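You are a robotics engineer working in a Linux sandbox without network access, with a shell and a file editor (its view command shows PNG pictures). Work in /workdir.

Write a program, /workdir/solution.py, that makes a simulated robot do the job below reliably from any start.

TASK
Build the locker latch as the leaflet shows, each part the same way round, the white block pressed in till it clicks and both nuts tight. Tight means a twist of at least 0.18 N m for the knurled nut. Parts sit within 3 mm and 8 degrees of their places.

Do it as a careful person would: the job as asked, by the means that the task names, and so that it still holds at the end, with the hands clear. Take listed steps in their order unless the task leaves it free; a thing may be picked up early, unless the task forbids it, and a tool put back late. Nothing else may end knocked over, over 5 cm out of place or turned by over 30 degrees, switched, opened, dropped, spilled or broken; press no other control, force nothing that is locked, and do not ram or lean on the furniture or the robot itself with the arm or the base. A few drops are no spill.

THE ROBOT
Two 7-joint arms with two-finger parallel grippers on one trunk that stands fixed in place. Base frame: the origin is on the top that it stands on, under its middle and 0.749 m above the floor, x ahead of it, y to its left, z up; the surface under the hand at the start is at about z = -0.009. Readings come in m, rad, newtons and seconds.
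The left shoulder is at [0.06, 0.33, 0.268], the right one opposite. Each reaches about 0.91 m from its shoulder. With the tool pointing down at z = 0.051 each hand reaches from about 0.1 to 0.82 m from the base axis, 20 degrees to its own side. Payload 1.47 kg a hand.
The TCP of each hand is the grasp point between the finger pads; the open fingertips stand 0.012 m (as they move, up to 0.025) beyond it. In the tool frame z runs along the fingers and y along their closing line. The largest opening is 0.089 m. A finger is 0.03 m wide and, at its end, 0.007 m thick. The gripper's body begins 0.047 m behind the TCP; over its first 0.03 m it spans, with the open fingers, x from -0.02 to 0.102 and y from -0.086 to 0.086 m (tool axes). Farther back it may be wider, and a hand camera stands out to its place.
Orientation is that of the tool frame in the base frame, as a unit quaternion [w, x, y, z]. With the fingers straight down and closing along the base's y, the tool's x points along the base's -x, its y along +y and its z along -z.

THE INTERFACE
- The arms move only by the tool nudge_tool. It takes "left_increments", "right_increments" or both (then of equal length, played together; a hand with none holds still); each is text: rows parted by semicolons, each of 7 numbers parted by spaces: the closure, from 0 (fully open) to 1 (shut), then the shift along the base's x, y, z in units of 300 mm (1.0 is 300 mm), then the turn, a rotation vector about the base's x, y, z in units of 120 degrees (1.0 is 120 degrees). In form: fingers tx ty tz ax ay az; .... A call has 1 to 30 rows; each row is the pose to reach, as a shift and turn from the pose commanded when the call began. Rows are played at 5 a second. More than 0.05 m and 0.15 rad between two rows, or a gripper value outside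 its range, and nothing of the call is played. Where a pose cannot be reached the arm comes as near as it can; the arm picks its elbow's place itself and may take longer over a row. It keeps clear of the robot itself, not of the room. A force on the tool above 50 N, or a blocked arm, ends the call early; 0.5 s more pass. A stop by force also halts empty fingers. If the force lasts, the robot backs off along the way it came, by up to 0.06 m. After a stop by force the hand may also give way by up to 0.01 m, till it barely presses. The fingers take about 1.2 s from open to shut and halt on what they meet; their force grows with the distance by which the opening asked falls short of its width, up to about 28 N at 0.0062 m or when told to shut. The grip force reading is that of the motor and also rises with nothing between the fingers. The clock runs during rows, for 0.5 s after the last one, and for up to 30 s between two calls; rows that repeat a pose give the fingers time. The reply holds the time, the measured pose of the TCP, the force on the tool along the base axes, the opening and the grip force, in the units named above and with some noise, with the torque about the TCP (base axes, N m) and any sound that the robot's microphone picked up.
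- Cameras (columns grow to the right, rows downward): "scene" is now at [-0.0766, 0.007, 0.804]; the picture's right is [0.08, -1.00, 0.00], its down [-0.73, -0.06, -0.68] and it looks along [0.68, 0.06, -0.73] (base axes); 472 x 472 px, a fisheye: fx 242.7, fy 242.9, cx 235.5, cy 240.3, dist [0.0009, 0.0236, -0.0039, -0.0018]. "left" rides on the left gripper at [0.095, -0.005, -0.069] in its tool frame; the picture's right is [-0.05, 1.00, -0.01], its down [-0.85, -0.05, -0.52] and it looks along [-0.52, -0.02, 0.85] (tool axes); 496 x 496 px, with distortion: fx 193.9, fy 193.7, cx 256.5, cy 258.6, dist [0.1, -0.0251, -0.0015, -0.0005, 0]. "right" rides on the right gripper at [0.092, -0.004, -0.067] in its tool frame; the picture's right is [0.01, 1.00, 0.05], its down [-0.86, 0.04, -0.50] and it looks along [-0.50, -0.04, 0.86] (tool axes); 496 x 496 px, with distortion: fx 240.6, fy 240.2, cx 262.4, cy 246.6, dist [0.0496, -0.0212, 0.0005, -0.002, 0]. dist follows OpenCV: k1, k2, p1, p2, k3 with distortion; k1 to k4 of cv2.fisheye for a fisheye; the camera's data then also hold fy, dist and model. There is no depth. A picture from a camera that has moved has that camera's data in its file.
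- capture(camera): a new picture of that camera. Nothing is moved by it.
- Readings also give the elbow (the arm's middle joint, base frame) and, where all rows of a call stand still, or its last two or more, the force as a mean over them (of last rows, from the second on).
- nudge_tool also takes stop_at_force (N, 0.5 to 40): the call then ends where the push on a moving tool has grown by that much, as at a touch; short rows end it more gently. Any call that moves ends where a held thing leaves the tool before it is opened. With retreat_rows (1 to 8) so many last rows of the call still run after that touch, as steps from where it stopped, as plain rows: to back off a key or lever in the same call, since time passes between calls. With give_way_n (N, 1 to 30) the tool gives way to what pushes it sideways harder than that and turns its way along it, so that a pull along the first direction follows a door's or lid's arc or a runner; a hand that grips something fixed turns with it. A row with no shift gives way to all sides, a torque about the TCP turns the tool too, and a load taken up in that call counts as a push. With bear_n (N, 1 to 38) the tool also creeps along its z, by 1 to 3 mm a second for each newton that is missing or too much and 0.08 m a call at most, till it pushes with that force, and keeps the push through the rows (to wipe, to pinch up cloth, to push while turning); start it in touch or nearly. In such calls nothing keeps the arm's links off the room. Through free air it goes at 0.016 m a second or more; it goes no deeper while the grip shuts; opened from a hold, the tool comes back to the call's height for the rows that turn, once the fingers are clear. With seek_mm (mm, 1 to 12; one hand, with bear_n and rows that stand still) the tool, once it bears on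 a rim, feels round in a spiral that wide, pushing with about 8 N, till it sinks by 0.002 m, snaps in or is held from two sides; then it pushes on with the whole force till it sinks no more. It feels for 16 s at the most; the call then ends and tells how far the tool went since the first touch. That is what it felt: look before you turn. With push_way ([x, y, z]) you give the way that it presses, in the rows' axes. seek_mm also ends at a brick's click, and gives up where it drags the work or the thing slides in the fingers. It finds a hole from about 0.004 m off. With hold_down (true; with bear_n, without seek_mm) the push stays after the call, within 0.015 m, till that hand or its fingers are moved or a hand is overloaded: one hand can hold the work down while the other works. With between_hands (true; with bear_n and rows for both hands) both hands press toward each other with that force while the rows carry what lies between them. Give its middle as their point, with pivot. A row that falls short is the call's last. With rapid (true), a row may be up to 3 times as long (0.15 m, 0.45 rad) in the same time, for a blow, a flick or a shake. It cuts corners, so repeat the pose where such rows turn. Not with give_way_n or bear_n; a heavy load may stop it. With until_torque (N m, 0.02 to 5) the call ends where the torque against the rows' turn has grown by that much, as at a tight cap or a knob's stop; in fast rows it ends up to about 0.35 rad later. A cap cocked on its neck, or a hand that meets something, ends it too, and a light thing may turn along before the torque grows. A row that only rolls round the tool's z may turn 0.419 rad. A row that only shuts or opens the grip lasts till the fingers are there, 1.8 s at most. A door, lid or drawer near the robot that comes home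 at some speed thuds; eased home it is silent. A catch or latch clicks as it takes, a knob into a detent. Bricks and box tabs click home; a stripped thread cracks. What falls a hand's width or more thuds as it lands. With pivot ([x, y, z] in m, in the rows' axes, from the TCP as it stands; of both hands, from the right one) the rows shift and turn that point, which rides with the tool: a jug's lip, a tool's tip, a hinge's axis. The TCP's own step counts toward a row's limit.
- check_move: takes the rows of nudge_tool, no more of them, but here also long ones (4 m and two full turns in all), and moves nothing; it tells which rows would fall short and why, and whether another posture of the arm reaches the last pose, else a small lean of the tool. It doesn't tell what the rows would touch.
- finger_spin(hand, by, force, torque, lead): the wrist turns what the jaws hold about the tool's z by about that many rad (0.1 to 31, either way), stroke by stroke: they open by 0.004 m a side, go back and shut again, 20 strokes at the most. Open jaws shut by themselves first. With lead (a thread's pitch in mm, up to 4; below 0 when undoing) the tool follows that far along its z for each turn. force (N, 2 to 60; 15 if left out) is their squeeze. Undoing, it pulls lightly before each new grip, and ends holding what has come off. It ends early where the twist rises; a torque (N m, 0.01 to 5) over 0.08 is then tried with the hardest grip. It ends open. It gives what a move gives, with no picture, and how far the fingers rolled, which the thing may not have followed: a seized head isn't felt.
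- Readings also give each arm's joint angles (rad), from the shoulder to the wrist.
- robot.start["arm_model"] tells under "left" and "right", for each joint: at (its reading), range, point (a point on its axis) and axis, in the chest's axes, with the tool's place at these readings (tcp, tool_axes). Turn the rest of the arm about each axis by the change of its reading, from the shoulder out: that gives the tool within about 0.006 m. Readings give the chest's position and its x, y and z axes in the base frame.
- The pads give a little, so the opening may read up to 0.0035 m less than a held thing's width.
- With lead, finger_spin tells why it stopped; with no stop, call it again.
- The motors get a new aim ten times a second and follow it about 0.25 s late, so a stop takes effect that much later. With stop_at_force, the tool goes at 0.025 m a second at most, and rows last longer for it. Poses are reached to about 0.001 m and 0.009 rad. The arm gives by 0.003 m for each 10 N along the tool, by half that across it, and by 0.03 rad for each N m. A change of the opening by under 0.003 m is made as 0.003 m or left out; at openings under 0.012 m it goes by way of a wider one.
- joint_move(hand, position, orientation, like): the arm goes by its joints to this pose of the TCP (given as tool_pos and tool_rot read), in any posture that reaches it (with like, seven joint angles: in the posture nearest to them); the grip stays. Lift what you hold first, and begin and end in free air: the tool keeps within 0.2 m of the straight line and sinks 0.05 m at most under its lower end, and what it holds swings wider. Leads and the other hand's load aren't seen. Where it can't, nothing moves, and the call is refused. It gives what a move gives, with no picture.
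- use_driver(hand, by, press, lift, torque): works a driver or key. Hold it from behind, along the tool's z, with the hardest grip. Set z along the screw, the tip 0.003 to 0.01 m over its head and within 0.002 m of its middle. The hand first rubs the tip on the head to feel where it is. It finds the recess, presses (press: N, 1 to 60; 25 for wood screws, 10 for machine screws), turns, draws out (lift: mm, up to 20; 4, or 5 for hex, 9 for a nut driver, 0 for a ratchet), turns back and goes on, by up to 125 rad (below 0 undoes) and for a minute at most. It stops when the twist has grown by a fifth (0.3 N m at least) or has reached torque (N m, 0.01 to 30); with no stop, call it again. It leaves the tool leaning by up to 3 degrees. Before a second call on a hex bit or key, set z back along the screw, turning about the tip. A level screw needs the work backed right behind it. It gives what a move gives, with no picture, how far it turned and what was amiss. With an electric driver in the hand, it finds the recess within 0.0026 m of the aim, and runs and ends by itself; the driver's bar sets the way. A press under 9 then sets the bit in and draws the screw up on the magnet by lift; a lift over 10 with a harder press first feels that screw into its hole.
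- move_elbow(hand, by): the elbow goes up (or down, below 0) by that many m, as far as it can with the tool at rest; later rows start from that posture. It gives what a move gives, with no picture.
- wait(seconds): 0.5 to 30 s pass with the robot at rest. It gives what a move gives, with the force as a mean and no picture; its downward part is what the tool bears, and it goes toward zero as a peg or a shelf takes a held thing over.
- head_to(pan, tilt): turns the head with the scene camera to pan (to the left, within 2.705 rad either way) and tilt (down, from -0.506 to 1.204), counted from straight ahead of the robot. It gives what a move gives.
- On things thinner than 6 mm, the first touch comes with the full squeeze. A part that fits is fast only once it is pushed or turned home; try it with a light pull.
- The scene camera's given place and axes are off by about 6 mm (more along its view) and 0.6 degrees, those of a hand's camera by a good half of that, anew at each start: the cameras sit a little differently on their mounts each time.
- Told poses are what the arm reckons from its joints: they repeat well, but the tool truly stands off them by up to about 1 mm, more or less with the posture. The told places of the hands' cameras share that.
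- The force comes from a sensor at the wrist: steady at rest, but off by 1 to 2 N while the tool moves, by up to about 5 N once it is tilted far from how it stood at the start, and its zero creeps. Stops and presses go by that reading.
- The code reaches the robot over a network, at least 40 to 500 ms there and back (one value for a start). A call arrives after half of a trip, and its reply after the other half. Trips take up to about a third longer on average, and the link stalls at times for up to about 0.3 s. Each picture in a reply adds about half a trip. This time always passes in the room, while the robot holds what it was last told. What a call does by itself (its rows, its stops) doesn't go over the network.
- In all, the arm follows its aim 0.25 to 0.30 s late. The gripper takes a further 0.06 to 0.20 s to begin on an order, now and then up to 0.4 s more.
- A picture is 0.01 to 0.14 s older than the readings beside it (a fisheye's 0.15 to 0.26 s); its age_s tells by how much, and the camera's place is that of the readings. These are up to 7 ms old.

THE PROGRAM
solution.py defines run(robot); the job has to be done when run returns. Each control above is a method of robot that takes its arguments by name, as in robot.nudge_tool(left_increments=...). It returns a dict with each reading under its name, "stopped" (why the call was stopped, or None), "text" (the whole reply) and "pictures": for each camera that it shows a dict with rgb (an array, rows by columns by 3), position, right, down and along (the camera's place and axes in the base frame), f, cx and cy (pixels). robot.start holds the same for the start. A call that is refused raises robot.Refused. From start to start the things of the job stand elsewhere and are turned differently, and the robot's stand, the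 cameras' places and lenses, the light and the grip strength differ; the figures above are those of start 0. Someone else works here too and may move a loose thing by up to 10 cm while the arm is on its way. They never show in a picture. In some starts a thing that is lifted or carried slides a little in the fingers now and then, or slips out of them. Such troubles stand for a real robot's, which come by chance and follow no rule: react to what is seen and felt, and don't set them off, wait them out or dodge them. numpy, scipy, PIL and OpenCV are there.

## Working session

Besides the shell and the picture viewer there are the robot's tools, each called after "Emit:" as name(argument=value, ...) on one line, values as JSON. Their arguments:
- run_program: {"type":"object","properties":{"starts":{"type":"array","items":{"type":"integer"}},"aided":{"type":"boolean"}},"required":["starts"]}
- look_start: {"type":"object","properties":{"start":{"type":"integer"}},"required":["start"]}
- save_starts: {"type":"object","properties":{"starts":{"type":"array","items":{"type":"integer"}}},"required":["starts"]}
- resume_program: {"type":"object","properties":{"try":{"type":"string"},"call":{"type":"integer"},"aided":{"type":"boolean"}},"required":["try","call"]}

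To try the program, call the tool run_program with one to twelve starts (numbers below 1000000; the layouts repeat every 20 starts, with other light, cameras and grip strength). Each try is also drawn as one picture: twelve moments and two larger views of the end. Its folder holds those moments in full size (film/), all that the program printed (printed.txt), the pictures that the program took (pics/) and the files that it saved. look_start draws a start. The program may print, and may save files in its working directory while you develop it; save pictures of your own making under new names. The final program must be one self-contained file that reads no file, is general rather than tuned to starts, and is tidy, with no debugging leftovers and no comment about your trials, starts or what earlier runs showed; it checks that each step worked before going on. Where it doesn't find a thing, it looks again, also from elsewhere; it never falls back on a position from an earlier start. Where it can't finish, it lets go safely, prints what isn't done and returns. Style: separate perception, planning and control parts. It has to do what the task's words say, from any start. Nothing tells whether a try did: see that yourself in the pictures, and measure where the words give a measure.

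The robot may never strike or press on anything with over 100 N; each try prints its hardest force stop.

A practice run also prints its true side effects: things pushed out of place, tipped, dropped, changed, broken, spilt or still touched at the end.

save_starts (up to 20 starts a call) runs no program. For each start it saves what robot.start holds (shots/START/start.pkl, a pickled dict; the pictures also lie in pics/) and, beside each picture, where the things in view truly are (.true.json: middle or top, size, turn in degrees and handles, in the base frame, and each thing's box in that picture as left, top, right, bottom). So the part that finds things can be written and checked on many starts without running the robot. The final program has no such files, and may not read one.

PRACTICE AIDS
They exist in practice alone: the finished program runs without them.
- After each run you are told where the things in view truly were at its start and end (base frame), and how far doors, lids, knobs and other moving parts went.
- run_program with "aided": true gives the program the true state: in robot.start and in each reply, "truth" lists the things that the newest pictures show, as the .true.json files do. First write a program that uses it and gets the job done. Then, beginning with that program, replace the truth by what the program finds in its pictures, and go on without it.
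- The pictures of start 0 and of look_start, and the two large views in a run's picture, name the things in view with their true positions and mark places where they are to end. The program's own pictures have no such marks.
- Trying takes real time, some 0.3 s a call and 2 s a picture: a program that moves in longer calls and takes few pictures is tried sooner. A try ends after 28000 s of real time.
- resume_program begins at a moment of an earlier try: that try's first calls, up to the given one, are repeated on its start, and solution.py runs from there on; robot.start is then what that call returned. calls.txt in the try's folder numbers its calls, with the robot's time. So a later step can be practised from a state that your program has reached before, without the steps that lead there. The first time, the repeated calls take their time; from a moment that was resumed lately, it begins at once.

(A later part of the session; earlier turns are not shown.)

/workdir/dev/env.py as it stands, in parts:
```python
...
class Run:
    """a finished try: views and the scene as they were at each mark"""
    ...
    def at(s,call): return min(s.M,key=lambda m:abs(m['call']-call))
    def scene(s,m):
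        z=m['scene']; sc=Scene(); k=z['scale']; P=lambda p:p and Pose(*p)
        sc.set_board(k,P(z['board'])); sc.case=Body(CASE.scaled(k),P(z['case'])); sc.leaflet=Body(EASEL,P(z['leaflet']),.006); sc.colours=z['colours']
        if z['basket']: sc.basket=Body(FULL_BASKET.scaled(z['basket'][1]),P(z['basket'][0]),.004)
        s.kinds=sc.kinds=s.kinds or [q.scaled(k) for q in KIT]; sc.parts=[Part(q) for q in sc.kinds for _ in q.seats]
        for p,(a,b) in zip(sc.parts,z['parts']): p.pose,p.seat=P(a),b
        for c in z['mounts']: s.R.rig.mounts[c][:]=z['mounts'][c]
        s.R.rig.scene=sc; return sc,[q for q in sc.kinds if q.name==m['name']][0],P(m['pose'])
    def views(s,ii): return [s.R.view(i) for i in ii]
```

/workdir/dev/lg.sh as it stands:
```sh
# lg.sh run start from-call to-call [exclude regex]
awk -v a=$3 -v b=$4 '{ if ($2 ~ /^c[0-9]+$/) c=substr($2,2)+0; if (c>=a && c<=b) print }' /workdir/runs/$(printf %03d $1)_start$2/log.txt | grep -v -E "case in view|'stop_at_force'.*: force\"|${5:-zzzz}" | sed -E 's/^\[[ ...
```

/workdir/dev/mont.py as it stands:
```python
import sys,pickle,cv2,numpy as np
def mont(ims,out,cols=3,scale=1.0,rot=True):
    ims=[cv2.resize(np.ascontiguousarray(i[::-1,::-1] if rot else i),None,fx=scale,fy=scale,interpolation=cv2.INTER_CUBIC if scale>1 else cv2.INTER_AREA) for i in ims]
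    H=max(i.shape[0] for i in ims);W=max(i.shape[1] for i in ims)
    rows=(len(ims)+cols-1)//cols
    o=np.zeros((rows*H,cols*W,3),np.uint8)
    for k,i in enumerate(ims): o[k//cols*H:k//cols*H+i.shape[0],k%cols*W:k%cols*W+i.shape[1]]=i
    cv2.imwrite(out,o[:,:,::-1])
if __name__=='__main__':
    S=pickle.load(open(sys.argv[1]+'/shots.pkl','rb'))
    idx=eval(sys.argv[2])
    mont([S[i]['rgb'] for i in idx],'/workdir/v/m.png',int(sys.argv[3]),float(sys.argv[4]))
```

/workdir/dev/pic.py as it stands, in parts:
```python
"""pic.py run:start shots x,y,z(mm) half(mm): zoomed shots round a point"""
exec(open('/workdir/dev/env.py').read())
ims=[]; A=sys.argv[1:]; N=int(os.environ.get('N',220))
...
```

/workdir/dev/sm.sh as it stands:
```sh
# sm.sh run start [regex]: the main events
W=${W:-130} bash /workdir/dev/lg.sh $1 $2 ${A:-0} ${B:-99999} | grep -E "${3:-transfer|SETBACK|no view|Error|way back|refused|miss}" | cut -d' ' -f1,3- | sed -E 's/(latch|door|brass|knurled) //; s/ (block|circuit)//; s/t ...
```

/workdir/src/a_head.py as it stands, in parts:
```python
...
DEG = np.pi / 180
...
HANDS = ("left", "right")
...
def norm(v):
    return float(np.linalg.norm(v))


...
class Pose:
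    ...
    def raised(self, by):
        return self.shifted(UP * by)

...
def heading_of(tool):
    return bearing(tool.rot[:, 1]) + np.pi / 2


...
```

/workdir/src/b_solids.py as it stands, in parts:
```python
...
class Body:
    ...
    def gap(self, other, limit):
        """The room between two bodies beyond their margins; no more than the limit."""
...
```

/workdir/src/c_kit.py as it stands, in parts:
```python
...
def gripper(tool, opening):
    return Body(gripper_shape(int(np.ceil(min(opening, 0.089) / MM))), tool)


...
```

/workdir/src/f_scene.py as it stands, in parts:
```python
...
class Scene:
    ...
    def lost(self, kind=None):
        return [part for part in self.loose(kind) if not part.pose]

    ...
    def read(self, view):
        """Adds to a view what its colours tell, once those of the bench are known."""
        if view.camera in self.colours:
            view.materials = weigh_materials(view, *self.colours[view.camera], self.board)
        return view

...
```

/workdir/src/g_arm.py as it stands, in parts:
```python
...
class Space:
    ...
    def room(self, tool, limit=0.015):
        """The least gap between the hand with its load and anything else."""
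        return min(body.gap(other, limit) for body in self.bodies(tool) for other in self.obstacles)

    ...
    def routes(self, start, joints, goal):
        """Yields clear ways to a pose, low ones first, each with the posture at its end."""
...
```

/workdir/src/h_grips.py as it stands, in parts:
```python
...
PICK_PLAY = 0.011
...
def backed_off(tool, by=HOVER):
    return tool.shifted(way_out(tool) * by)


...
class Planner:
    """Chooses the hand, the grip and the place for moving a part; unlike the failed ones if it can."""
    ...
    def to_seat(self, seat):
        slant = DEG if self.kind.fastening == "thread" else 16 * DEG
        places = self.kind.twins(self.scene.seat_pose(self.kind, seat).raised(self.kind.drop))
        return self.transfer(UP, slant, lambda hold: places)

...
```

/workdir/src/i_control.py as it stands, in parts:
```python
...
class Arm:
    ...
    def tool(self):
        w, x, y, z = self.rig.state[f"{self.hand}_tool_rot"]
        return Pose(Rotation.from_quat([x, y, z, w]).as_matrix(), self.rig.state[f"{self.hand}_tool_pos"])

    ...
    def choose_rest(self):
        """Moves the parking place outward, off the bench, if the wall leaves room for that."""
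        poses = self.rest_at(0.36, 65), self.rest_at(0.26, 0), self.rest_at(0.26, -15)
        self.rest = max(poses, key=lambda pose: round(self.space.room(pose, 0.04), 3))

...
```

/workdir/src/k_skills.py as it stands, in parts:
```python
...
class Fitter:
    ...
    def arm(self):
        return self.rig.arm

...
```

View /workdir/v/a.png

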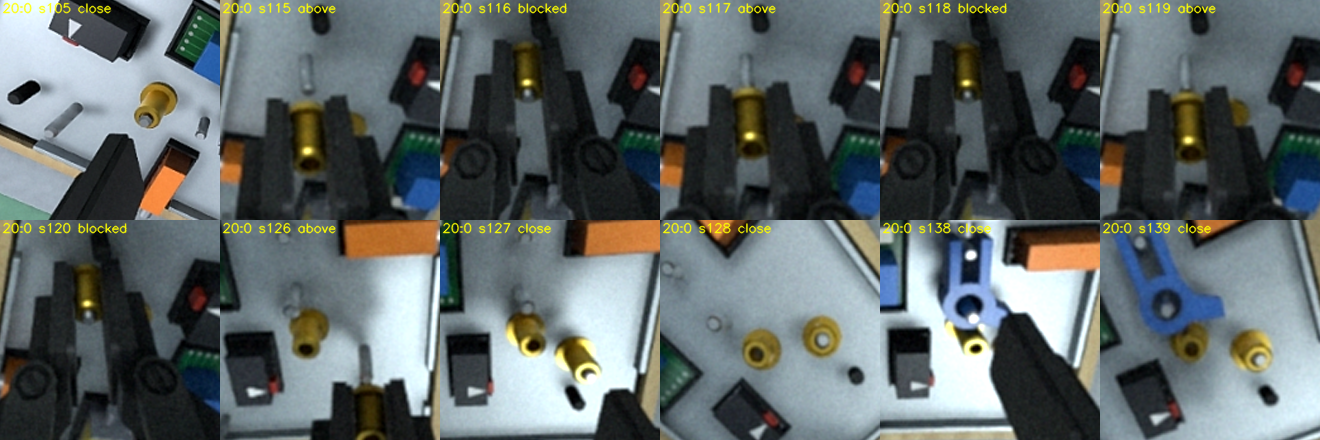

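```bash
cd /workdir && for x in "5 197 204" "7 382 389" "13 689 697" "3 215 224" "0 338 345"; do set -- $x; echo "== $x"; A=$2 B=$3 W=900 bash dev/sm.sh 20 $1 "check_move|swing|joint_move" | sed -E "s/> check_move \{\} \{'//; s/ hand would fall short': 'row ([0-9]+)(, [0-9]+)*(, [0-9]+)/ \1..\3/; s/the arm would meet//; s/another posture of the arm reaches the last pose/APOK/" | cut -c1-190; done
cat > dev/t_a.py <<'E'
exec(open('/workdir/dev/env.py').read())
r=Run('20:4'); m=r.at(284); sc,k,p=r.scene(m); r.views(m['shots'][-1:]); rig=r.R.rig
for a in rig.arms: a.choose_rest()
rig.arm=arm=max(rig.arms,key=lambda a:norm(a.tool.pos-a.rest.pos)); part=sc.lost(k)[0]; part.pose=p
t=Planner(sc,part,{a.hand:a.space for a in rig.arms},{a.hand:a.tool for a in rig.arms},arm.hand).to_seat(0); arm=rig.arms[HANDS.index(t.hand)]
sp=replace(arm.space,opening=t.width+PICK_PLAY); g=backed_off(t.pick@t.hold); print(t.hand,g.pos,heading_of(g)/DEG,arm.tool.pos,arm.joints)
for h in (0,.02,.04,.06,.1,.15,.2): print(h,[(i,round(gripper(g.raised(h),sp.opening).gap(o,.015),4)) for i,o in enumerate(sp.obstacles) if gripper(g.raised(h),sp.opening).gap(o,.015)<.014],len(sp.obstacles))
print(sp.room(arm.tool),[sp.room(arm.tool.raised(h)) for h in (.03,.06,.1)],len(list(sp.routes(arm.tool,arm.joints,g))))
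E
python3 dev/t_a.py
```

```text
== 5 197 204
c197 swing right False [1.96 -0.22 -0.49 2.84 2.65 -0.53 -1.33] [-1.13 -0.4 0 2.15 0 1.4 -1.57]
c200 > joint_move {'hand': 'right', 'position': array([0.23, -0.62, 0.18])} {}
c203 swing left False [0.25 -0.88 -0.89 2.1 -0.65 1.67 -0.93] [0.66 0.44 0.7 2.23 -1.22 0.31 -1.98]
c204 swing left False [-0.08 -0.22 0.95 2.7 0.11 0.65 2.1 ] [0.66 0.44 0.7 2.23 -1.22 0.31 -1.98]
== 7 382 389
c382 swing left False [0.53 0.07 -0.1 2.76 -2.48 -0.66 0.44] [-1.13 -0.4 0 2.15 0 1.4 -1.57]
c385 > joint_move {'hand': 'left', 'position': array([0.22, 0.62, 0.18])} {}
c388 swing right False [-0.19 -0.58 -0.71 2.14 -0.37 1.47 -1.21] [1.35 0.43 0 2.03 0.43 0.63 1.58]
c389 swing right False [0.07 0 0.67 2.52 -0.01 0.62 0.67] [1.35 0.43 0 2.03 0.43 0.63 1.58]
== 13 689 697
c689 swing right False [1.35 0.1 -0.02 2.73 2.55 -0.67 -0.42] [-1.13 -0.4 0 2.15 0 1.4 -1.57]
c692 > joint_move {'hand': 'right', 'position': array([0.23, -0.62, 0.18])} {}
c695 swing left False [0.37 -0.99 -0.91 2.08 -0.73 1.75 -0.84] [1.39 0.45 0 2.07 0.28 0.4 2.45]
c697 swing left False [1.45 -0.2 -0.23 2.82 0.1 0.62 -2.41] [1.39 0.45 0 2.07 0.28 0.4 2.45]
== 3 215 224
c220 swing left False [2.48 -0.13 -0.93 2.27 -0.02 1.09 0.56] [1.55 0.36 0 2.11 0.21 0.89 0.53]
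c223 > joint_move {'hand': 'left', 'position': array([0.22, 0.04, 0.18])} {}
c224 left 7.., 9 (row 7:  the other arm; short by 0.021 m and 0.052 rad; no clear posture reaches the last pose from here; it does with the tool turned by [-0.192, -0.175, 0.0] rad about the
== 0 338 345
c338 swing left False [-0.52 0.13 -0.12 2.68 -2.48 -0.67 0.45] [-1.13 -0.4 0 2.15 0 1.4 -1.57]
c341 > joint_move {'hand': 'left', 'position': array([0.31, 0.54, 0.18])} {}
c344 swing right False [0.5 -1.13 -0.89 2.06 -0.83 1.87 -0.74] [1.3 1.05 0 0.93 0.18 1.2 1.26]
c345 swing right False [1 0.45 -0.08 1.99 -0.16 0.67 1.39] [1.3 1.05 0 0.93 0.18 1.2 1.26]
right [0.15 0.16 0.05] 94.91497416359061 [0.2  0.15 0.06] [ 0.38  0.5   0.89  2.19 -0.67  0.58  0.26]
0 [(22, np.float64(0.0037)), (25, np.float64(-0.0327))] 26
0.02 [(22, np.float64(0.0037)), (25, np.float64(-0.0395))] 26
0.04 [(22, np.float64(0.0037)), (25, np.float64(-0.0395))] 26
0.06 [(22, np.float64(0.0038)), (25, np.float64(-0.0395))] 26
0.1 [(22, np.float64(0.0039)), (25, np.float64(-0.0395))] 26
0.15 [(22, np.float64(0.0032)), (25, np.float64(-0.0395))] 26
0.2 [(22, np.float64(0.0045)), (25, np.float64(-0.0395))] 26
0.014999999664723873 [np.float64(0.014999999664723873), np.float64(0.014999999664723873), np.float64(0.014999999664723873)] 0
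```

```bash
cd /workdir && wc -l src/* && cat src/a_head.py src/b_solids.py src/c_kit.py
```

```text
   134 src/a_head.py
   175 src/b_solids.py
   255 src/c_kit.py
   231 src/d_camera.py
    91 src/e1_search.py
   183 src/e2_colour.py
   239 src/f_scene.py
   228 src/g_arm.py
   224 src/h_grips.py
   259 src/i_control.py
   145 src/j_look.py
   177 src/k_skills.py
   108 src/l_job.py
  2449 total
"""Builds the locker latch from its kit.

The file has four parts: the shapes of the kit, perception (cameras, fitting
shapes to pictures, finding things), planning (arm kinematics, free space,
grips) and control (arm moves, handling skills, the job itself).
"""
import itertools
from dataclasses import dataclass, replace
from functools import cached_property, lru_cache

import cv2
import numpy as np
from scipy import ndimage
from scipy.spatial import ConvexHull
from scipy.spatial.distance import cdist
from scipy.spatial.transform import Rotation

MM = 0.001
DEG = np.pi / 180
UP = np.array([0.0, 0.0, 1.0])
HANDS = ("left", "right")


# =============================================================================
# Geometry
# =============================================================================

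def norm(v):
    return float(np.linalg.norm(v))


def unit(v):
    v = np.asarray(v, float)
    return v / np.maximum(np.linalg.norm(v, axis=-1, keepdims=True), 1e-12)


def wrap(angle):
    return (angle + np.pi) % (2 * np.pi) - np.pi


def turn(vector):
    """The rotation matrix of a rotation vector."""
    return cv2.Rodrigues(np.array(vector, float))[0]


def turn_z(angle):
    return turn([0, 0, angle])


def turn_vector(rot):
    return Rotation.from_matrix(rot).as_rotvec()


def turn_onto(a, b):
    """The least rotation that takes direction a to direction b."""
    axis, cos = np.cross(a, b), np.dot(a, b)
    if norm(axis) < 1e-9:
        side = unit(np.cross(a, np.eye(3)[np.argmin(np.abs(a))]))
        return np.eye(3) if cos > 0 else turn(side * np.pi)
    return turn(unit(axis) * np.arctan2(norm(axis), cos))


def angle_between(a, b):
    return float(np.arccos(np.clip(np.dot(unit(a), unit(b)), -1, 1)))


def flat(angle):
    """The level unit vector at this bearing."""
    return np.array([np.cos(angle), np.sin(angle), 0.0])


def bearing(v):
    return float(np.arctan2(v[1], v[0]))


class Pose:
    """A rigid placement: pose(points) maps local points to the outer frame."""

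    def __init__(self, rot=None, pos=None):
        self.rot = np.eye(3) if rot is None else np.array(rot, float)
        self.pos = np.zeros(3) if pos is None else np.array(pos, float)

    def __call__(self, points):
        return np.asarray(points, float) @ self.rot.T + self.pos

    def __matmul__(self, other):
        return Pose(self.rot @ other.rot, self(other.pos))

    def inv(self):
        return Pose(self.rot.T, -self.rot.T @ self.pos)

    def local(self, points):
        return (np.asarray(points, float) - self.pos) @ self.rot

    def shifted(self, by):
        return Pose(self.rot, self.pos + by)

    def raised(self, by):
        return self.shifted(UP * by)

    def stepped(self, step):
        """Shifted by step[:3] and turned about its own origin by step[3:6]."""
        return Pose(turn(step[3:6]) @ self.rot, self.pos + step[:3])

    def step_to(self, other):
        return np.r_[other.pos - self.pos, turn_vector(other.rot @ self.rot.T)]

    @property
    def yaw(self):
        return bearing(self.rot[:, 0])


def level_pose(position, yaw):
    return Pose(turn_z(yaw), position)


def tool_axes(heading, tilt=0.0):
    """A tool pointing down with its camera toward `heading`; a tilt raises the camera."""
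    return turn_z(heading) @ turn([0, -tilt, 0]) @ np.diag([1.0, -1.0, -1.0])


def heading_of(tool):
    return bearing(tool.rot[:, 1]) + np.pi / 2


def cheapest(options):
    """Options that begin with their cost, sorted by it."""
    return sorted(options, key=lambda option: option[0])


def grid(half_x, half_y, step):
    """Level points round zero, as an array of rows (y) by columns (x)."""
    xs, ys = (np.arange(-round(h / step), round(h / step) + 1) * step for h in (half_x, half_y))
    return np.concatenate(np.meshgrid(xs, ys, [0.0]), axis=-1)


# =============================================================================
# Shapes
# =============================================================================

class Solid:
    """A convex piece of one material, given by its corners in millimetres."""

    def __init__(self, material, corners):
        self.material = material
        self.corners = np.array(corners, float) * MM
        self.hull = ConvexHull(self.corners)
        equations = self.hull.equations
        first = (equations[:, :3] @ equations[:, :3].T > 1 - 1e-9).argmax(axis=1)
        self.planes = equations[np.unique(first)]
        self.face_of = first

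    def edges(self):
        """Yields each edge as its two ends and the normals on its two sides."""
        hull = self.hull
        for i, neighbours in enumerate(hull.neighbors):
            for k, j in enumerate(neighbours):
                if j > i and self.face_of[i] != self.face_of[j]:
                    a, b = self.corners[np.delete(hull.simplices[i], k)]
                    yield a, b, hull.equations[i, :3], hull.equations[j, :3]

    def depth(self, points):
        """How far points lie inside; below zero outside."""
        return -(points @ self.planes[:, :3].T + self.planes[:, 3]).max(axis=1)


def spans(*ranges):
    """Ranges as pairs; a single number stands for plus and minus it."""
    return np.array([(-r, r) if np.isscalar(r) else r for r in ranges], float)


def box(material, x, y, z):
    return Solid(material, list(itertools.product(*spans(x, y, z))))


def tiers(material, *layers):
    """The hull of rectangles given as (x range, y range, z)."""
    return Solid(material, [(a, b, z) for x, y, z in layers
                            for a, b in itertools.product(*spans(x, y))])


def prism(material, outline, z):
    return Solid(material, [(x, y, h) for x, y in outline for h in z])


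def lathe(material, profile, at=(0, 0, 0), axis=2, sides=20):
    """A turned piece from (radius, place along the axis) pairs."""
    angles = np.arange(sides) * 2 * np.pi / sides
    swell = 3 / (1 + 2 * np.cos(np.pi / sides))
    corners = [(r * swell * np.cos(a), r * swell * np.sin(a), h)
               for r, h in profile for a in angles]
    return Solid(material, np.roll(corners, axis - 2, axis=1) + at)


def rod(material, radius, span, at=(0, 0, 0), axis=2):
    return lathe(material, [(radius, h) for h in span], at, axis)


class Shape:
    """A union of solids, with sample points along its edges."""

    def __init__(self, solids, spacing=1.2 * MM):
        self.solids, self.spacing = solids, spacing
        self.materials = np.array([s.material for s in solids])
        self.corners = np.vstack([s.corners for s in solids])
        self.planes = np.vstack([s.planes for s in solids]).astype(np.float32)
        self.first_plane = np.cumsum([0] + [len(s.planes) for s in solids[:-1]])
        low, high = self.corners.min(axis=0), self.corners.max(axis=0)
        self.middle, self.size = (low + high) / 2, high - low
        self.radius = np.linalg.norm(self.corners - self.middle, axis=1).max()
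        samples = np.vstack([self._edge_samples(i) for i in range(len(solids))])
        self.points, self.tangents, self.side_a, self.side_b = np.split(samples[:, :12], 4, axis=1)
        self.lengths, self.owner = samples[:, 12], samples[:, 13].astype(int)
        self.sharp = (self.side_a * self.side_b).sum(axis=1) < np.cos(25 * DEG)
        touching = np.array([s.depth(self.points) > -0.15 * MM for s in solids])
        unlike = self.materials[:, None] != self.materials[self.owner]
        self.border = (touching & unlike).any(axis=0)

    def _edge_samples(self, index):
        solid, rows = self.solids[index], []
        for a, b, side_a, side_b in solid.edges():
            count = max(1, round(norm(b - a) / self.spacing))
            shared = np.r_[unit(b - a), side_a, side_b, norm(b - a) / count, index]
            places = a + np.outer((np.arange(count) + 0.5) / count, b - a)
            rows.append(np.c_[places, np.tile(shared, (count, 1))])
        rows = np.vstack(rows)
        for other in self.solids:
            if other is not solid:
                slack = -0.01 * MM if other.material == solid.material else 0.01 * MM
                rows = rows[other.depth(rows[:, :3]) < slack]
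        return rows

    def scaled(self, scale):
        return Shape([Solid(s.material, s.corners * scale / MM) for s in self.solids], self.spacing)

    def cast(self, origins, rays, shrink=0.0):
        """For each ray, how far along it the shape begins (or inf) and with which solid."""
        normals = self.planes[:, :3].T
        rate = rays.astype(np.float32) @ normals
        rate[rate == 0] = 1e-12
        reach = -(origins @ normals + self.planes[:, 3] + shrink).astype(np.float32) / rate
        entering = rate < 0
        enter = np.maximum.reduceat(np.where(entering, reach, -np.inf), self.first_plane, axis=1)
        leave = np.minimum.reduceat(np.where(entering, np.inf, reach), self.first_plane, axis=1)
        enter[(enter > leave) | (leave < 0)] = np.inf
        return enter.min(axis=1), enter.argmin(axis=1)

    def visible_edges(self, eye):
        """The edge samples that show from this point, and which of them are mere creases."""
        rays = self.points - eye
        front_a = (rays * self.side_a).sum(axis=1) < 0
        front_b = (rays * self.side_b).sum(axis=1) < 0
        shown = np.flatnonzero((front_a != front_b) | (front_a & self.sharp))
        shown = shown[self.cast(eye, rays[shown], 0.02 * MM)[0] > 1]
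        return shown, (front_a & front_b & ~self.border)[shown]

    def distances(self, points, limit):
        """How far points lie outside, at least; no more than the limit."""
        result = np.full(len(points), float(limit))
        near = (np.abs(points - self.middle) < self.size / 2 + limit).all(axis=1)
        if near.any():
            beyond = self.planes[:, :3] @ points[near].T.astype(np.float32) + self.planes[:, 3:]
            nearest = np.maximum.reduceat(beyond, self.first_plane).min(axis=0)
            result[near] = np.minimum(nearest, limit)
        return result


@dataclass(eq=False)
class Body:
    """A shape at a place. The hands keep the margin away from it."""
    shape: Shape
    pose: Pose
    margin: float = 0.0

    @property
    def middle(self):
        return self.pose(self.shape.middle)

    @property
    def corners(self):
        return self.pose(self.shape.corners)

    def hulls(self):
        """For each solid, points that span it."""
        return [self.pose(np.vstack([solid.corners, self.shape.points[self.shape.owner == i]]))
                for i, solid in enumerate(self.shape.solids)]

    def distances(self, points, limit):
        return self.shape.distances(self.pose.local(points), limit + self.margin) - self.margin

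    def gap(self, other, limit):
        """The room between two bodies beyond their margins; no more than the limit."""
        reach = limit + self.margin + other.margin
        for a, b in ((self, other), (other, self)):
            outside = np.abs(a.pose.local(b.middle) - a.shape.middle) - a.shape.size / 2
            if norm(np.maximum(outside, 0)) > b.shape.radius + reach:
                return limit
        return min(a.shape.distances((a.pose.inv() @ b.pose)(b.shape.points), reach).min()
                   for a, b in ((self, other), (other, self))) - reach + limit

    def hides(self, eye, points):
        """Which points it covers when seen from the eye."""
        start = self.pose.local(eye)
        rays = self.pose.local(points) - start
        aside = np.linalg.norm(np.cross(unit(rays), self.shape.middle - start), axis=1)
        hidden = aside < self.shape.radius + MM
        if hidden.any():
            hidden[hidden] = self.shape.cast(start, rays[hidden], -0.7 * MM)[0] < 1
        return hidden


# =============================================================================
# The kit, in millimetres at its nominal size; its true size is measured later
# =============================================================================

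USUAL_SCALE = 0.96
FLOOR = 4
SKIN = 0.05
ROUND = 24
PIVOTS = ((-2, 0), (-36, -28))
STUDS = ((-76, 46), (76, -46))


def frame(material, x, y, half_x, half_y, wall, z):
    """Four walls round a rectangle."""
    wide, deep = half_x + wall, half_y + wall
    return [solid for s in (1, -1) for solid in (
        box(material, (x - wide, x + wide), (y + s * half_y, y + s * deep), z),
        box(material, (x + s * half_x, x + s * wide), (y - deep, y + deep), z))]


def pin(material, place, radius, top):
    return lathe(material, [(radius, FLOOR), (radius, top - 1.5), (radius - 0.9, top)], (*place, 0))


def block(material, half_x, half_y, top):
    """A box with a lead-in round its foot."""
    return tiers(material, (half_x - 1.2, half_y - 1.2, 0), (half_x, half_y, 2), (half_x, half_y, top))


def bore(material, radius, top):
    return rod(material, radius, (-SKIN, top + SKIN))


CASE = Shape([
    *frame("black", -40, 24, 14.65, 8.65, 2.4, (FLOOR, 9)),
    *frame("black", 16, 40, 23.65, 12.65, 2.4, (FLOOR, 7.6)),
    *frame("black", 66, 40, 11.65, 7.15, 2.4, (FLOOR, 9)),
    *frame("black", 60, 2, 18.65, 10.65, 2.4, (FLOOR, 9)),
    *frame("black", 22, -38, 6.65, 16.65, 2.4, (FLOOR, 9)),
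    *frame("steel", 0, 0, 87.3, 57.3, 2.6, (FLOOR, 10)),
    *[pin("steel", place, 2.95, 26.5) for place in PIVOTS],
    *[pin("steel", place, 2.8, 41.3) for place in STUDS],
    pin("steel", (24, 0), 2.75, 17.6), pin("black", (-59, -28), 3.5, 17.6)], 2 * MM)
JIG = frame("wood", 0, 0, 91.2, 61.2, 7.4, (0, 8.3))
CASE_IN_JIG = Shape(CASE.solids + JIG, 2 * MM)
USUAL_CASE = CASE_IN_JIG.scaled(USUAL_SCALE)
BOARD = Shape([box("plain", 390, (-115, 185), (-12, 0))], 6 * MM)
FITTINGS = Shape([*JIG, *[box("wood", (x - 4, x + 4), (30, 130), (0, 8)) for x in (185, 285)],
                  *[rod("wood", 2.5, (0, 8), (x, -63, 0)) for x in (204, 256)]], 2 * MM)
SHEET = Shape([tiers("plain", (210, (0, 3), 5), (210, (149, 152), 263))], 6 * MM)
EASEL = Shape([tiers("plain", (210, (-3, 193), 0), (210, (149, 160), 266))], 6 * MM)
BASKET = Shape([box("any", 87, 146, (65, 65 + SKIN)), tiers("plain", (77, 136, 0), (87, 146, 65))], 6 * MM)
FULL_BASKET = Shape([tiers("plain", (77, 136, 0), (88, 147, 66), (50, 100, 115))], 6 * MM)
TABLE = Shape([box("plain", 1500, 1500, (-50, 0))], 1.0)
WALL = Shape([box("plain", 1500, (190, 900), (0, 1500))], 1.0)


@dataclass(eq=False)
class Pinch:
    """Two opposite faces that the pads may close on.

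    In its frame they lie at plus and minus half the width along y, and `half`
    gives their extent along x and z. The pads have to cover a `least` share of them.
    """
    frame: Pose
    width: float
    half: np.ndarray
    cost: float
    least: float

    def scaled(self, scale):
        frame = Pose(self.frame.rot, self.frame.pos * scale)
        return Pinch(frame, self.width * scale, self.half * scale, self.cost, self.least)


def pinch(axis, x, y, z, cost=0.0, yaw=0.0, least=0.15):
    """A pinch on the two faces of a box that lie across this axis."""
    ranges = spans(x, y, z) * MM
    order = np.roll([0, 1, 2], 1 - "xyz".index(axis))
    half = np.ptp(ranges, axis=1)[order] / 2
    frame = Pose(turn_z(yaw * DEG)) @ Pose(np.eye(3)[:, order], ranges.mean(axis=1))
    return Pinch(frame, 2 * half[1], half[::2], cost, least)


@dataclass(eq=False)
class Kind:
    """A kind of part. When it is built in, its axes are those of the case.

    seats: where its origin goes, in the case's frame.
    entry: how far above its seat it first meets its pocket or pin.
    turns: how many turns about z leave it the same.
    rests: which of its directions may point up when it lies loose.
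    fastening: "snap", "press" or "thread" if it stands `proud` of its seat till it is pressed or turned home.
    """
    name: str
    shape: Shape
    seats: np.ndarray
    entry: float
    turns: int
    rests: np.ndarray
    pinches: list
    fastening: str
    proud: float

    def scaled(self, scale):
        return replace(self, shape=self.shape.scaled(scale), seats=self.seats * scale, entry=self.entry * scale,
                       pinches=[p.scaled(scale) for p in self.pinches], proud=self.proud * scale)

    @property
    def drop(self):
        """How far above its seat the fingers let go of it at the latest."""
        return self.proud / 2 if self.fastening == "press" else 0.0

    @cached_property
    def symmetries(self):
        """The rotations that leave it the same; a plain tube may also be turned over."""
        tube = self.turns == ROUND and len(self.shape.solids) == 2
        pivot = Pose(pos=self.shape.middle * UP)
        return [pivot @ Pose(turn_z(2 * np.pi * k / self.turns) @ turn([over * np.pi, 0, 0])) @ pivot.inv()
                for over in range(1 + tube) for k in range(self.turns)]

    def twins(self, pose):
        """The poses that look the same as this one."""
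        return [pose @ symmetry for symmetry in self.symmetries]

    def nearest_twin(self, pose, like):
        return max(self.twins(pose), key=lambda twin: (twin.rot * like.rot).sum())

    def turn_between(self, pose, other):
        return norm(self.nearest_twin(pose, other).step_to(other)[3:])

    def unrolled(self, pose):
        """The same pose, but a round part is rolled so that its y axis is level."""
        up = pose.rot[2]
        tipped = self.turns == ROUND and abs(up[2]) < 0.999
        return pose @ Pose(turn_z(bearing(up))) if tipped else pose

    def resting(self, up, yaw, place):
        """Its pose with this direction up, its middle over the place and its foot on it."""
        rot = turn_z(yaw) @ turn_onto(up, UP)
        offset = rot @ self.shape.middle
        offset[2] = (self.shape.corners @ rot[2]).min()
        return Pose(rot, place - offset)


def kind(name, solids, seats, entry, turns, rests, pinches, fastening=None, proud=0):
    return Kind(name, Shape(solids), np.array(seats) * MM, entry * MM, turns,
                unit([UP, *rests]), pinches, fastening, proud * MM)


X, Y, Z = np.eye(3)
KIT = [
    kind("door sensor",
         [block("black", 14, 8, 16), box("red", (-8.8, -2.1), (-10.9, -7), (8.3, 13.5)),
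          prism("white", [(-8.1, 1), (-2.8, 1), (-5.4, -7.7)], (10, 16 + SKIN))],
         [(-40, 24, FLOOR)], 5, 1, [-Z, -Y, X, -X, (0, 1, 0.3)],
         [pinch("x", 14, 8, (2, 16)), pinch("z", 13, 7, (0, 16)),
          pinch("y", (0, 14), 8, (2, 16), 1.0)]),
    kind("relay circuit",
         [box("blue", (-11.9, 8), 7.9, (2.7, 18.8)), box("green", 23, 12, (0, 2.7)),
          box("white", (14, 21), 7, (2.7, 9.3))],
         [(16, 40, FLOOR)], 4, 1, [-Z, (0, 1, -0.25), (0, -1, -0.25)],
         [pinch("y", (-11, 7), 7.9, (4, 18.5)), pinch("x", (-11.9, 8), 7, (4, 18.5), 0.2),
          pinch("x", 23, 12, (0, 2.7), 1.5)]),
    kind("terminal block",
         [block("white", 11, 6.5, 19),
          *[box("slot", (x - 1.64, x + 1.64), 2.6, (15, 19 + SKIN)) for x in (-6.9, -2.3, 2.3, 6.9)]],
         [(66, 40, FLOOR)], 5, 2, [Y, X, -Z],
         [pinch("y", 11, 6.5, (2, 19)), pinch("x", 11, 6.5, (2, 19), 0.2)], "snap", 1.8),
    kind("door ejector",
         [block("orange", 6, 16, 15.9),
          lathe("chrome", [(3.4, -16), (3.4, -24.1), (1.8, -26.1)], (0, 0, 10.4), 1)],
         [(22, -38, FLOOR)], 5, 1, [X, -X, -Z, -Y],
         [pinch("x", 6, 16, (2, 15.9)), pinch("z", 5, 15, (0, 15.9)),
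          pinch("y", 1, (-26.1, 16), (9.4, 11.4), 1.0, least=0.4)]),
    kind("solenoid",
         [tiers("yellow", (15, 9.6, 7.3), (15, 9.6, 18.2), (13.5, 8.1, 19.7)),
          block("steel", 18, 9.9, 7.3), box("steel", (15.1, 18), 9.9, (2, 20)),
          box("steel", (-18, -15.1), 9.9, (2, 20)), rod("chrome", 3.15, (-27, -18), (0, 0, 11.1), 0)],
         [(60, 2, FLOOR)], 5, 1, [Y, -Y, -Z, -X],
         [pinch("y", 18, 9.9, (2, 19)), pinch("z", 18, 9, (0, 20))]),
    kind("brass bush",
         [rod("brass", 9, (0, 3)), lathe("brass", [(6, 3), (6, 17.4), (5, 19)]), bore("hole", 3.26, 19)],
         [(*place, FLOOR) for place in PIVOTS], 22.6, ROUND, [(1, 0, -0.21), -Z],
         [pinch("y", 1, 6, (4, 17.4)), pinch("y", 1, 9, (0, 3), 2.0)]),
    kind("latch pawl",
         [rod("blue", 11.5, (0, 12)), bore("plain", 6.36, 12),
          box("blue", (6, 31.9), (4.1, 8.9), (0, 12)), box("blue", (6, 31.9), (-8.9, -4.1), (0, 12)),
          prism("blue", [(-9.3, -5), (-13.8, -20.3), (-7, -21.2), (-1.8, -10)], (0, 12))],
         [(*PIVOTS[0], FLOOR + 3)], 16, 1, [-Z, (-0.08, -1, 0)],
         [pinch("y", (9, 31.9), 8.9, (0, 12)), pinch("z", (-11, 25), 8.9, (0, 12)),
          pinch("x", (-11.5, 32.7), (-8, -3), (0, 12), 2.0, yaw=-6.2)], "press", 16),
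    kind("latch claw",
         [rod("red", 13.5, (0, 12)), bore("plain", 6.36, 12),
          prism("red", [(-32.7, 5.05), (-27.9, 11.9), (-3, 11.9), (-9, 5.05)], (0, 12)),
          prism("red", [(-28.75, -5.05), (-23.9, -11.9), (-3, -11.9), (-9, -5.05)], (0, 12)),
          prism("red", [(10, 7.75), (21.9, 2.9), (21.9, -2.9), (10, -7.75)], (0, 12))],
         [(*PIVOTS[1], FLOOR + 3)], 16, 1, [-Z, (0.06, -1, 0), (0.07, 1, 0)],
         [pinch("y", (-23.9, -8), 11.9, (0, 12)), pinch("y", 1, 13.5, (0, 12), 1.5),
          pinch("z", (-24, 13), 11.9, (0, 12)), pinch("x", (-32.7, 21.9), (0, 5), (0, 12), 2.0)], "press", 16),
    kind("spacer",
         [rod("black", 7, (0, 23)), bore("hole", 4.2, 23)],
         [(*place, FLOOR) for place in STUDS], 37.6, ROUND, [X],
         [pinch("y", 1, 7, (0, 23))]),
    kind("latch cover",
         [box("glass", 90, 60, (0, 4.2)), box("black", 22, 7, (4.2, 22)),
          *[rod(material, radius, (3, 4.2 + k * SKIN), (*place, 0)) for place in STUDS
            for material, radius, k in (("slot", 8, 1), ("plain", 4.9, 2))]],
         [(0, 0, FLOOR + 23)], 14.6, 2, [],
         [pinch("y", 22, 7, (5, 22)), pinch("x", 22, 7, (5, 22), 1.0)]),
    kind("knurled nut",
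         [rod("steel", 12.9, (0, 15)), bore("hole", 3.2, 15)],
         [(*place, FLOOR + 27.2) for place in STUDS], 10.4, ROUND, [X],
         [pinch("y", 1, 12.9, (0, 15))], "thread", 10),
]


def finger_reach(opening):
    """How far the fingertips stand beyond the TCP; the fingers swing on links."""
    return -0.0303 + np.sqrt(0.055 ** 2 - (opening / 2 - 0.0092) ** 2)


@lru_cache(maxsize=None)
def gripper_shape(opening_mm):
    half, tip = opening_mm / 2, finger_reach(opening_mm * MM) / MM
    knuckle = 64 + 0.27 * opening_mm
    camera = tiers("plain", ((84, 110), 20, -62), ((50, 116), 22, -95), ((30, 70), 22, -150))
    wrist = box("plain", 48, 48, (-320, -175))
    solids = [camera, wrist, box("plain", (-55, -20), 22, (-125, -77)),
              tiers("plain", (21, 46, -46), (27, 54, -60), (38, 54, -110), (40, 45, -175))]
    for s in (1, -1):
        thin, thick = (s * half, s * (half + 7)), (s * half, s * (half + 13))
        solids += [
            tiers("plain", (13.3, thin, tip), (15, thin, tip - 1.7), (15, thick, tip - 14)),
            box("plain", 15, thick, (tip - 48, tip - 14)),
            tiers("plain", (17, (s * half, s * (half + 17)), tip - 38),
                  (17, (s * half * 0.6, s * (half + 34)), tip - 52),
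                  (17, (s * 12, s * knuckle), -62), (12, (s * 12, s * knuckle), -85))]
    return Shape(solids, 2.5 * MM)


def gripper(tool, opening):
    return Body(gripper_shape(int(np.ceil(min(opening, 0.089) / MM))), tool)


BALL = unit([corner for corner in itertools.product((-1, 0, 1), repeat=3) if any(corner)])
MAST = Shape([rod("plain", 51, (-15, 55)),
              tiers("plain", ((-45, 42), 34, 55), ((-90, 61), 27, 80), ((-90, 61), 27, 108)),
              tiers("plain", ((-45, 6), 20, 108), ((-90, -30), 20, 700))], 8 * MM)
ARM_FOOT = Shape([rod("plain", 66, (-15, 330))], 8 * MM)
SHOULDER = Shape([lathe("plain", [(80, 90), (120, 150), (120, 420)])], 8 * MM)
ROBOT_STAND = [Body(MAST, Pose(), 8 * MM),
               *[Body(ARM_FOOT, Pose(pos=(0.06, side * 0.33, 0)), 10 * MM) for side in (1, -1)]]
```

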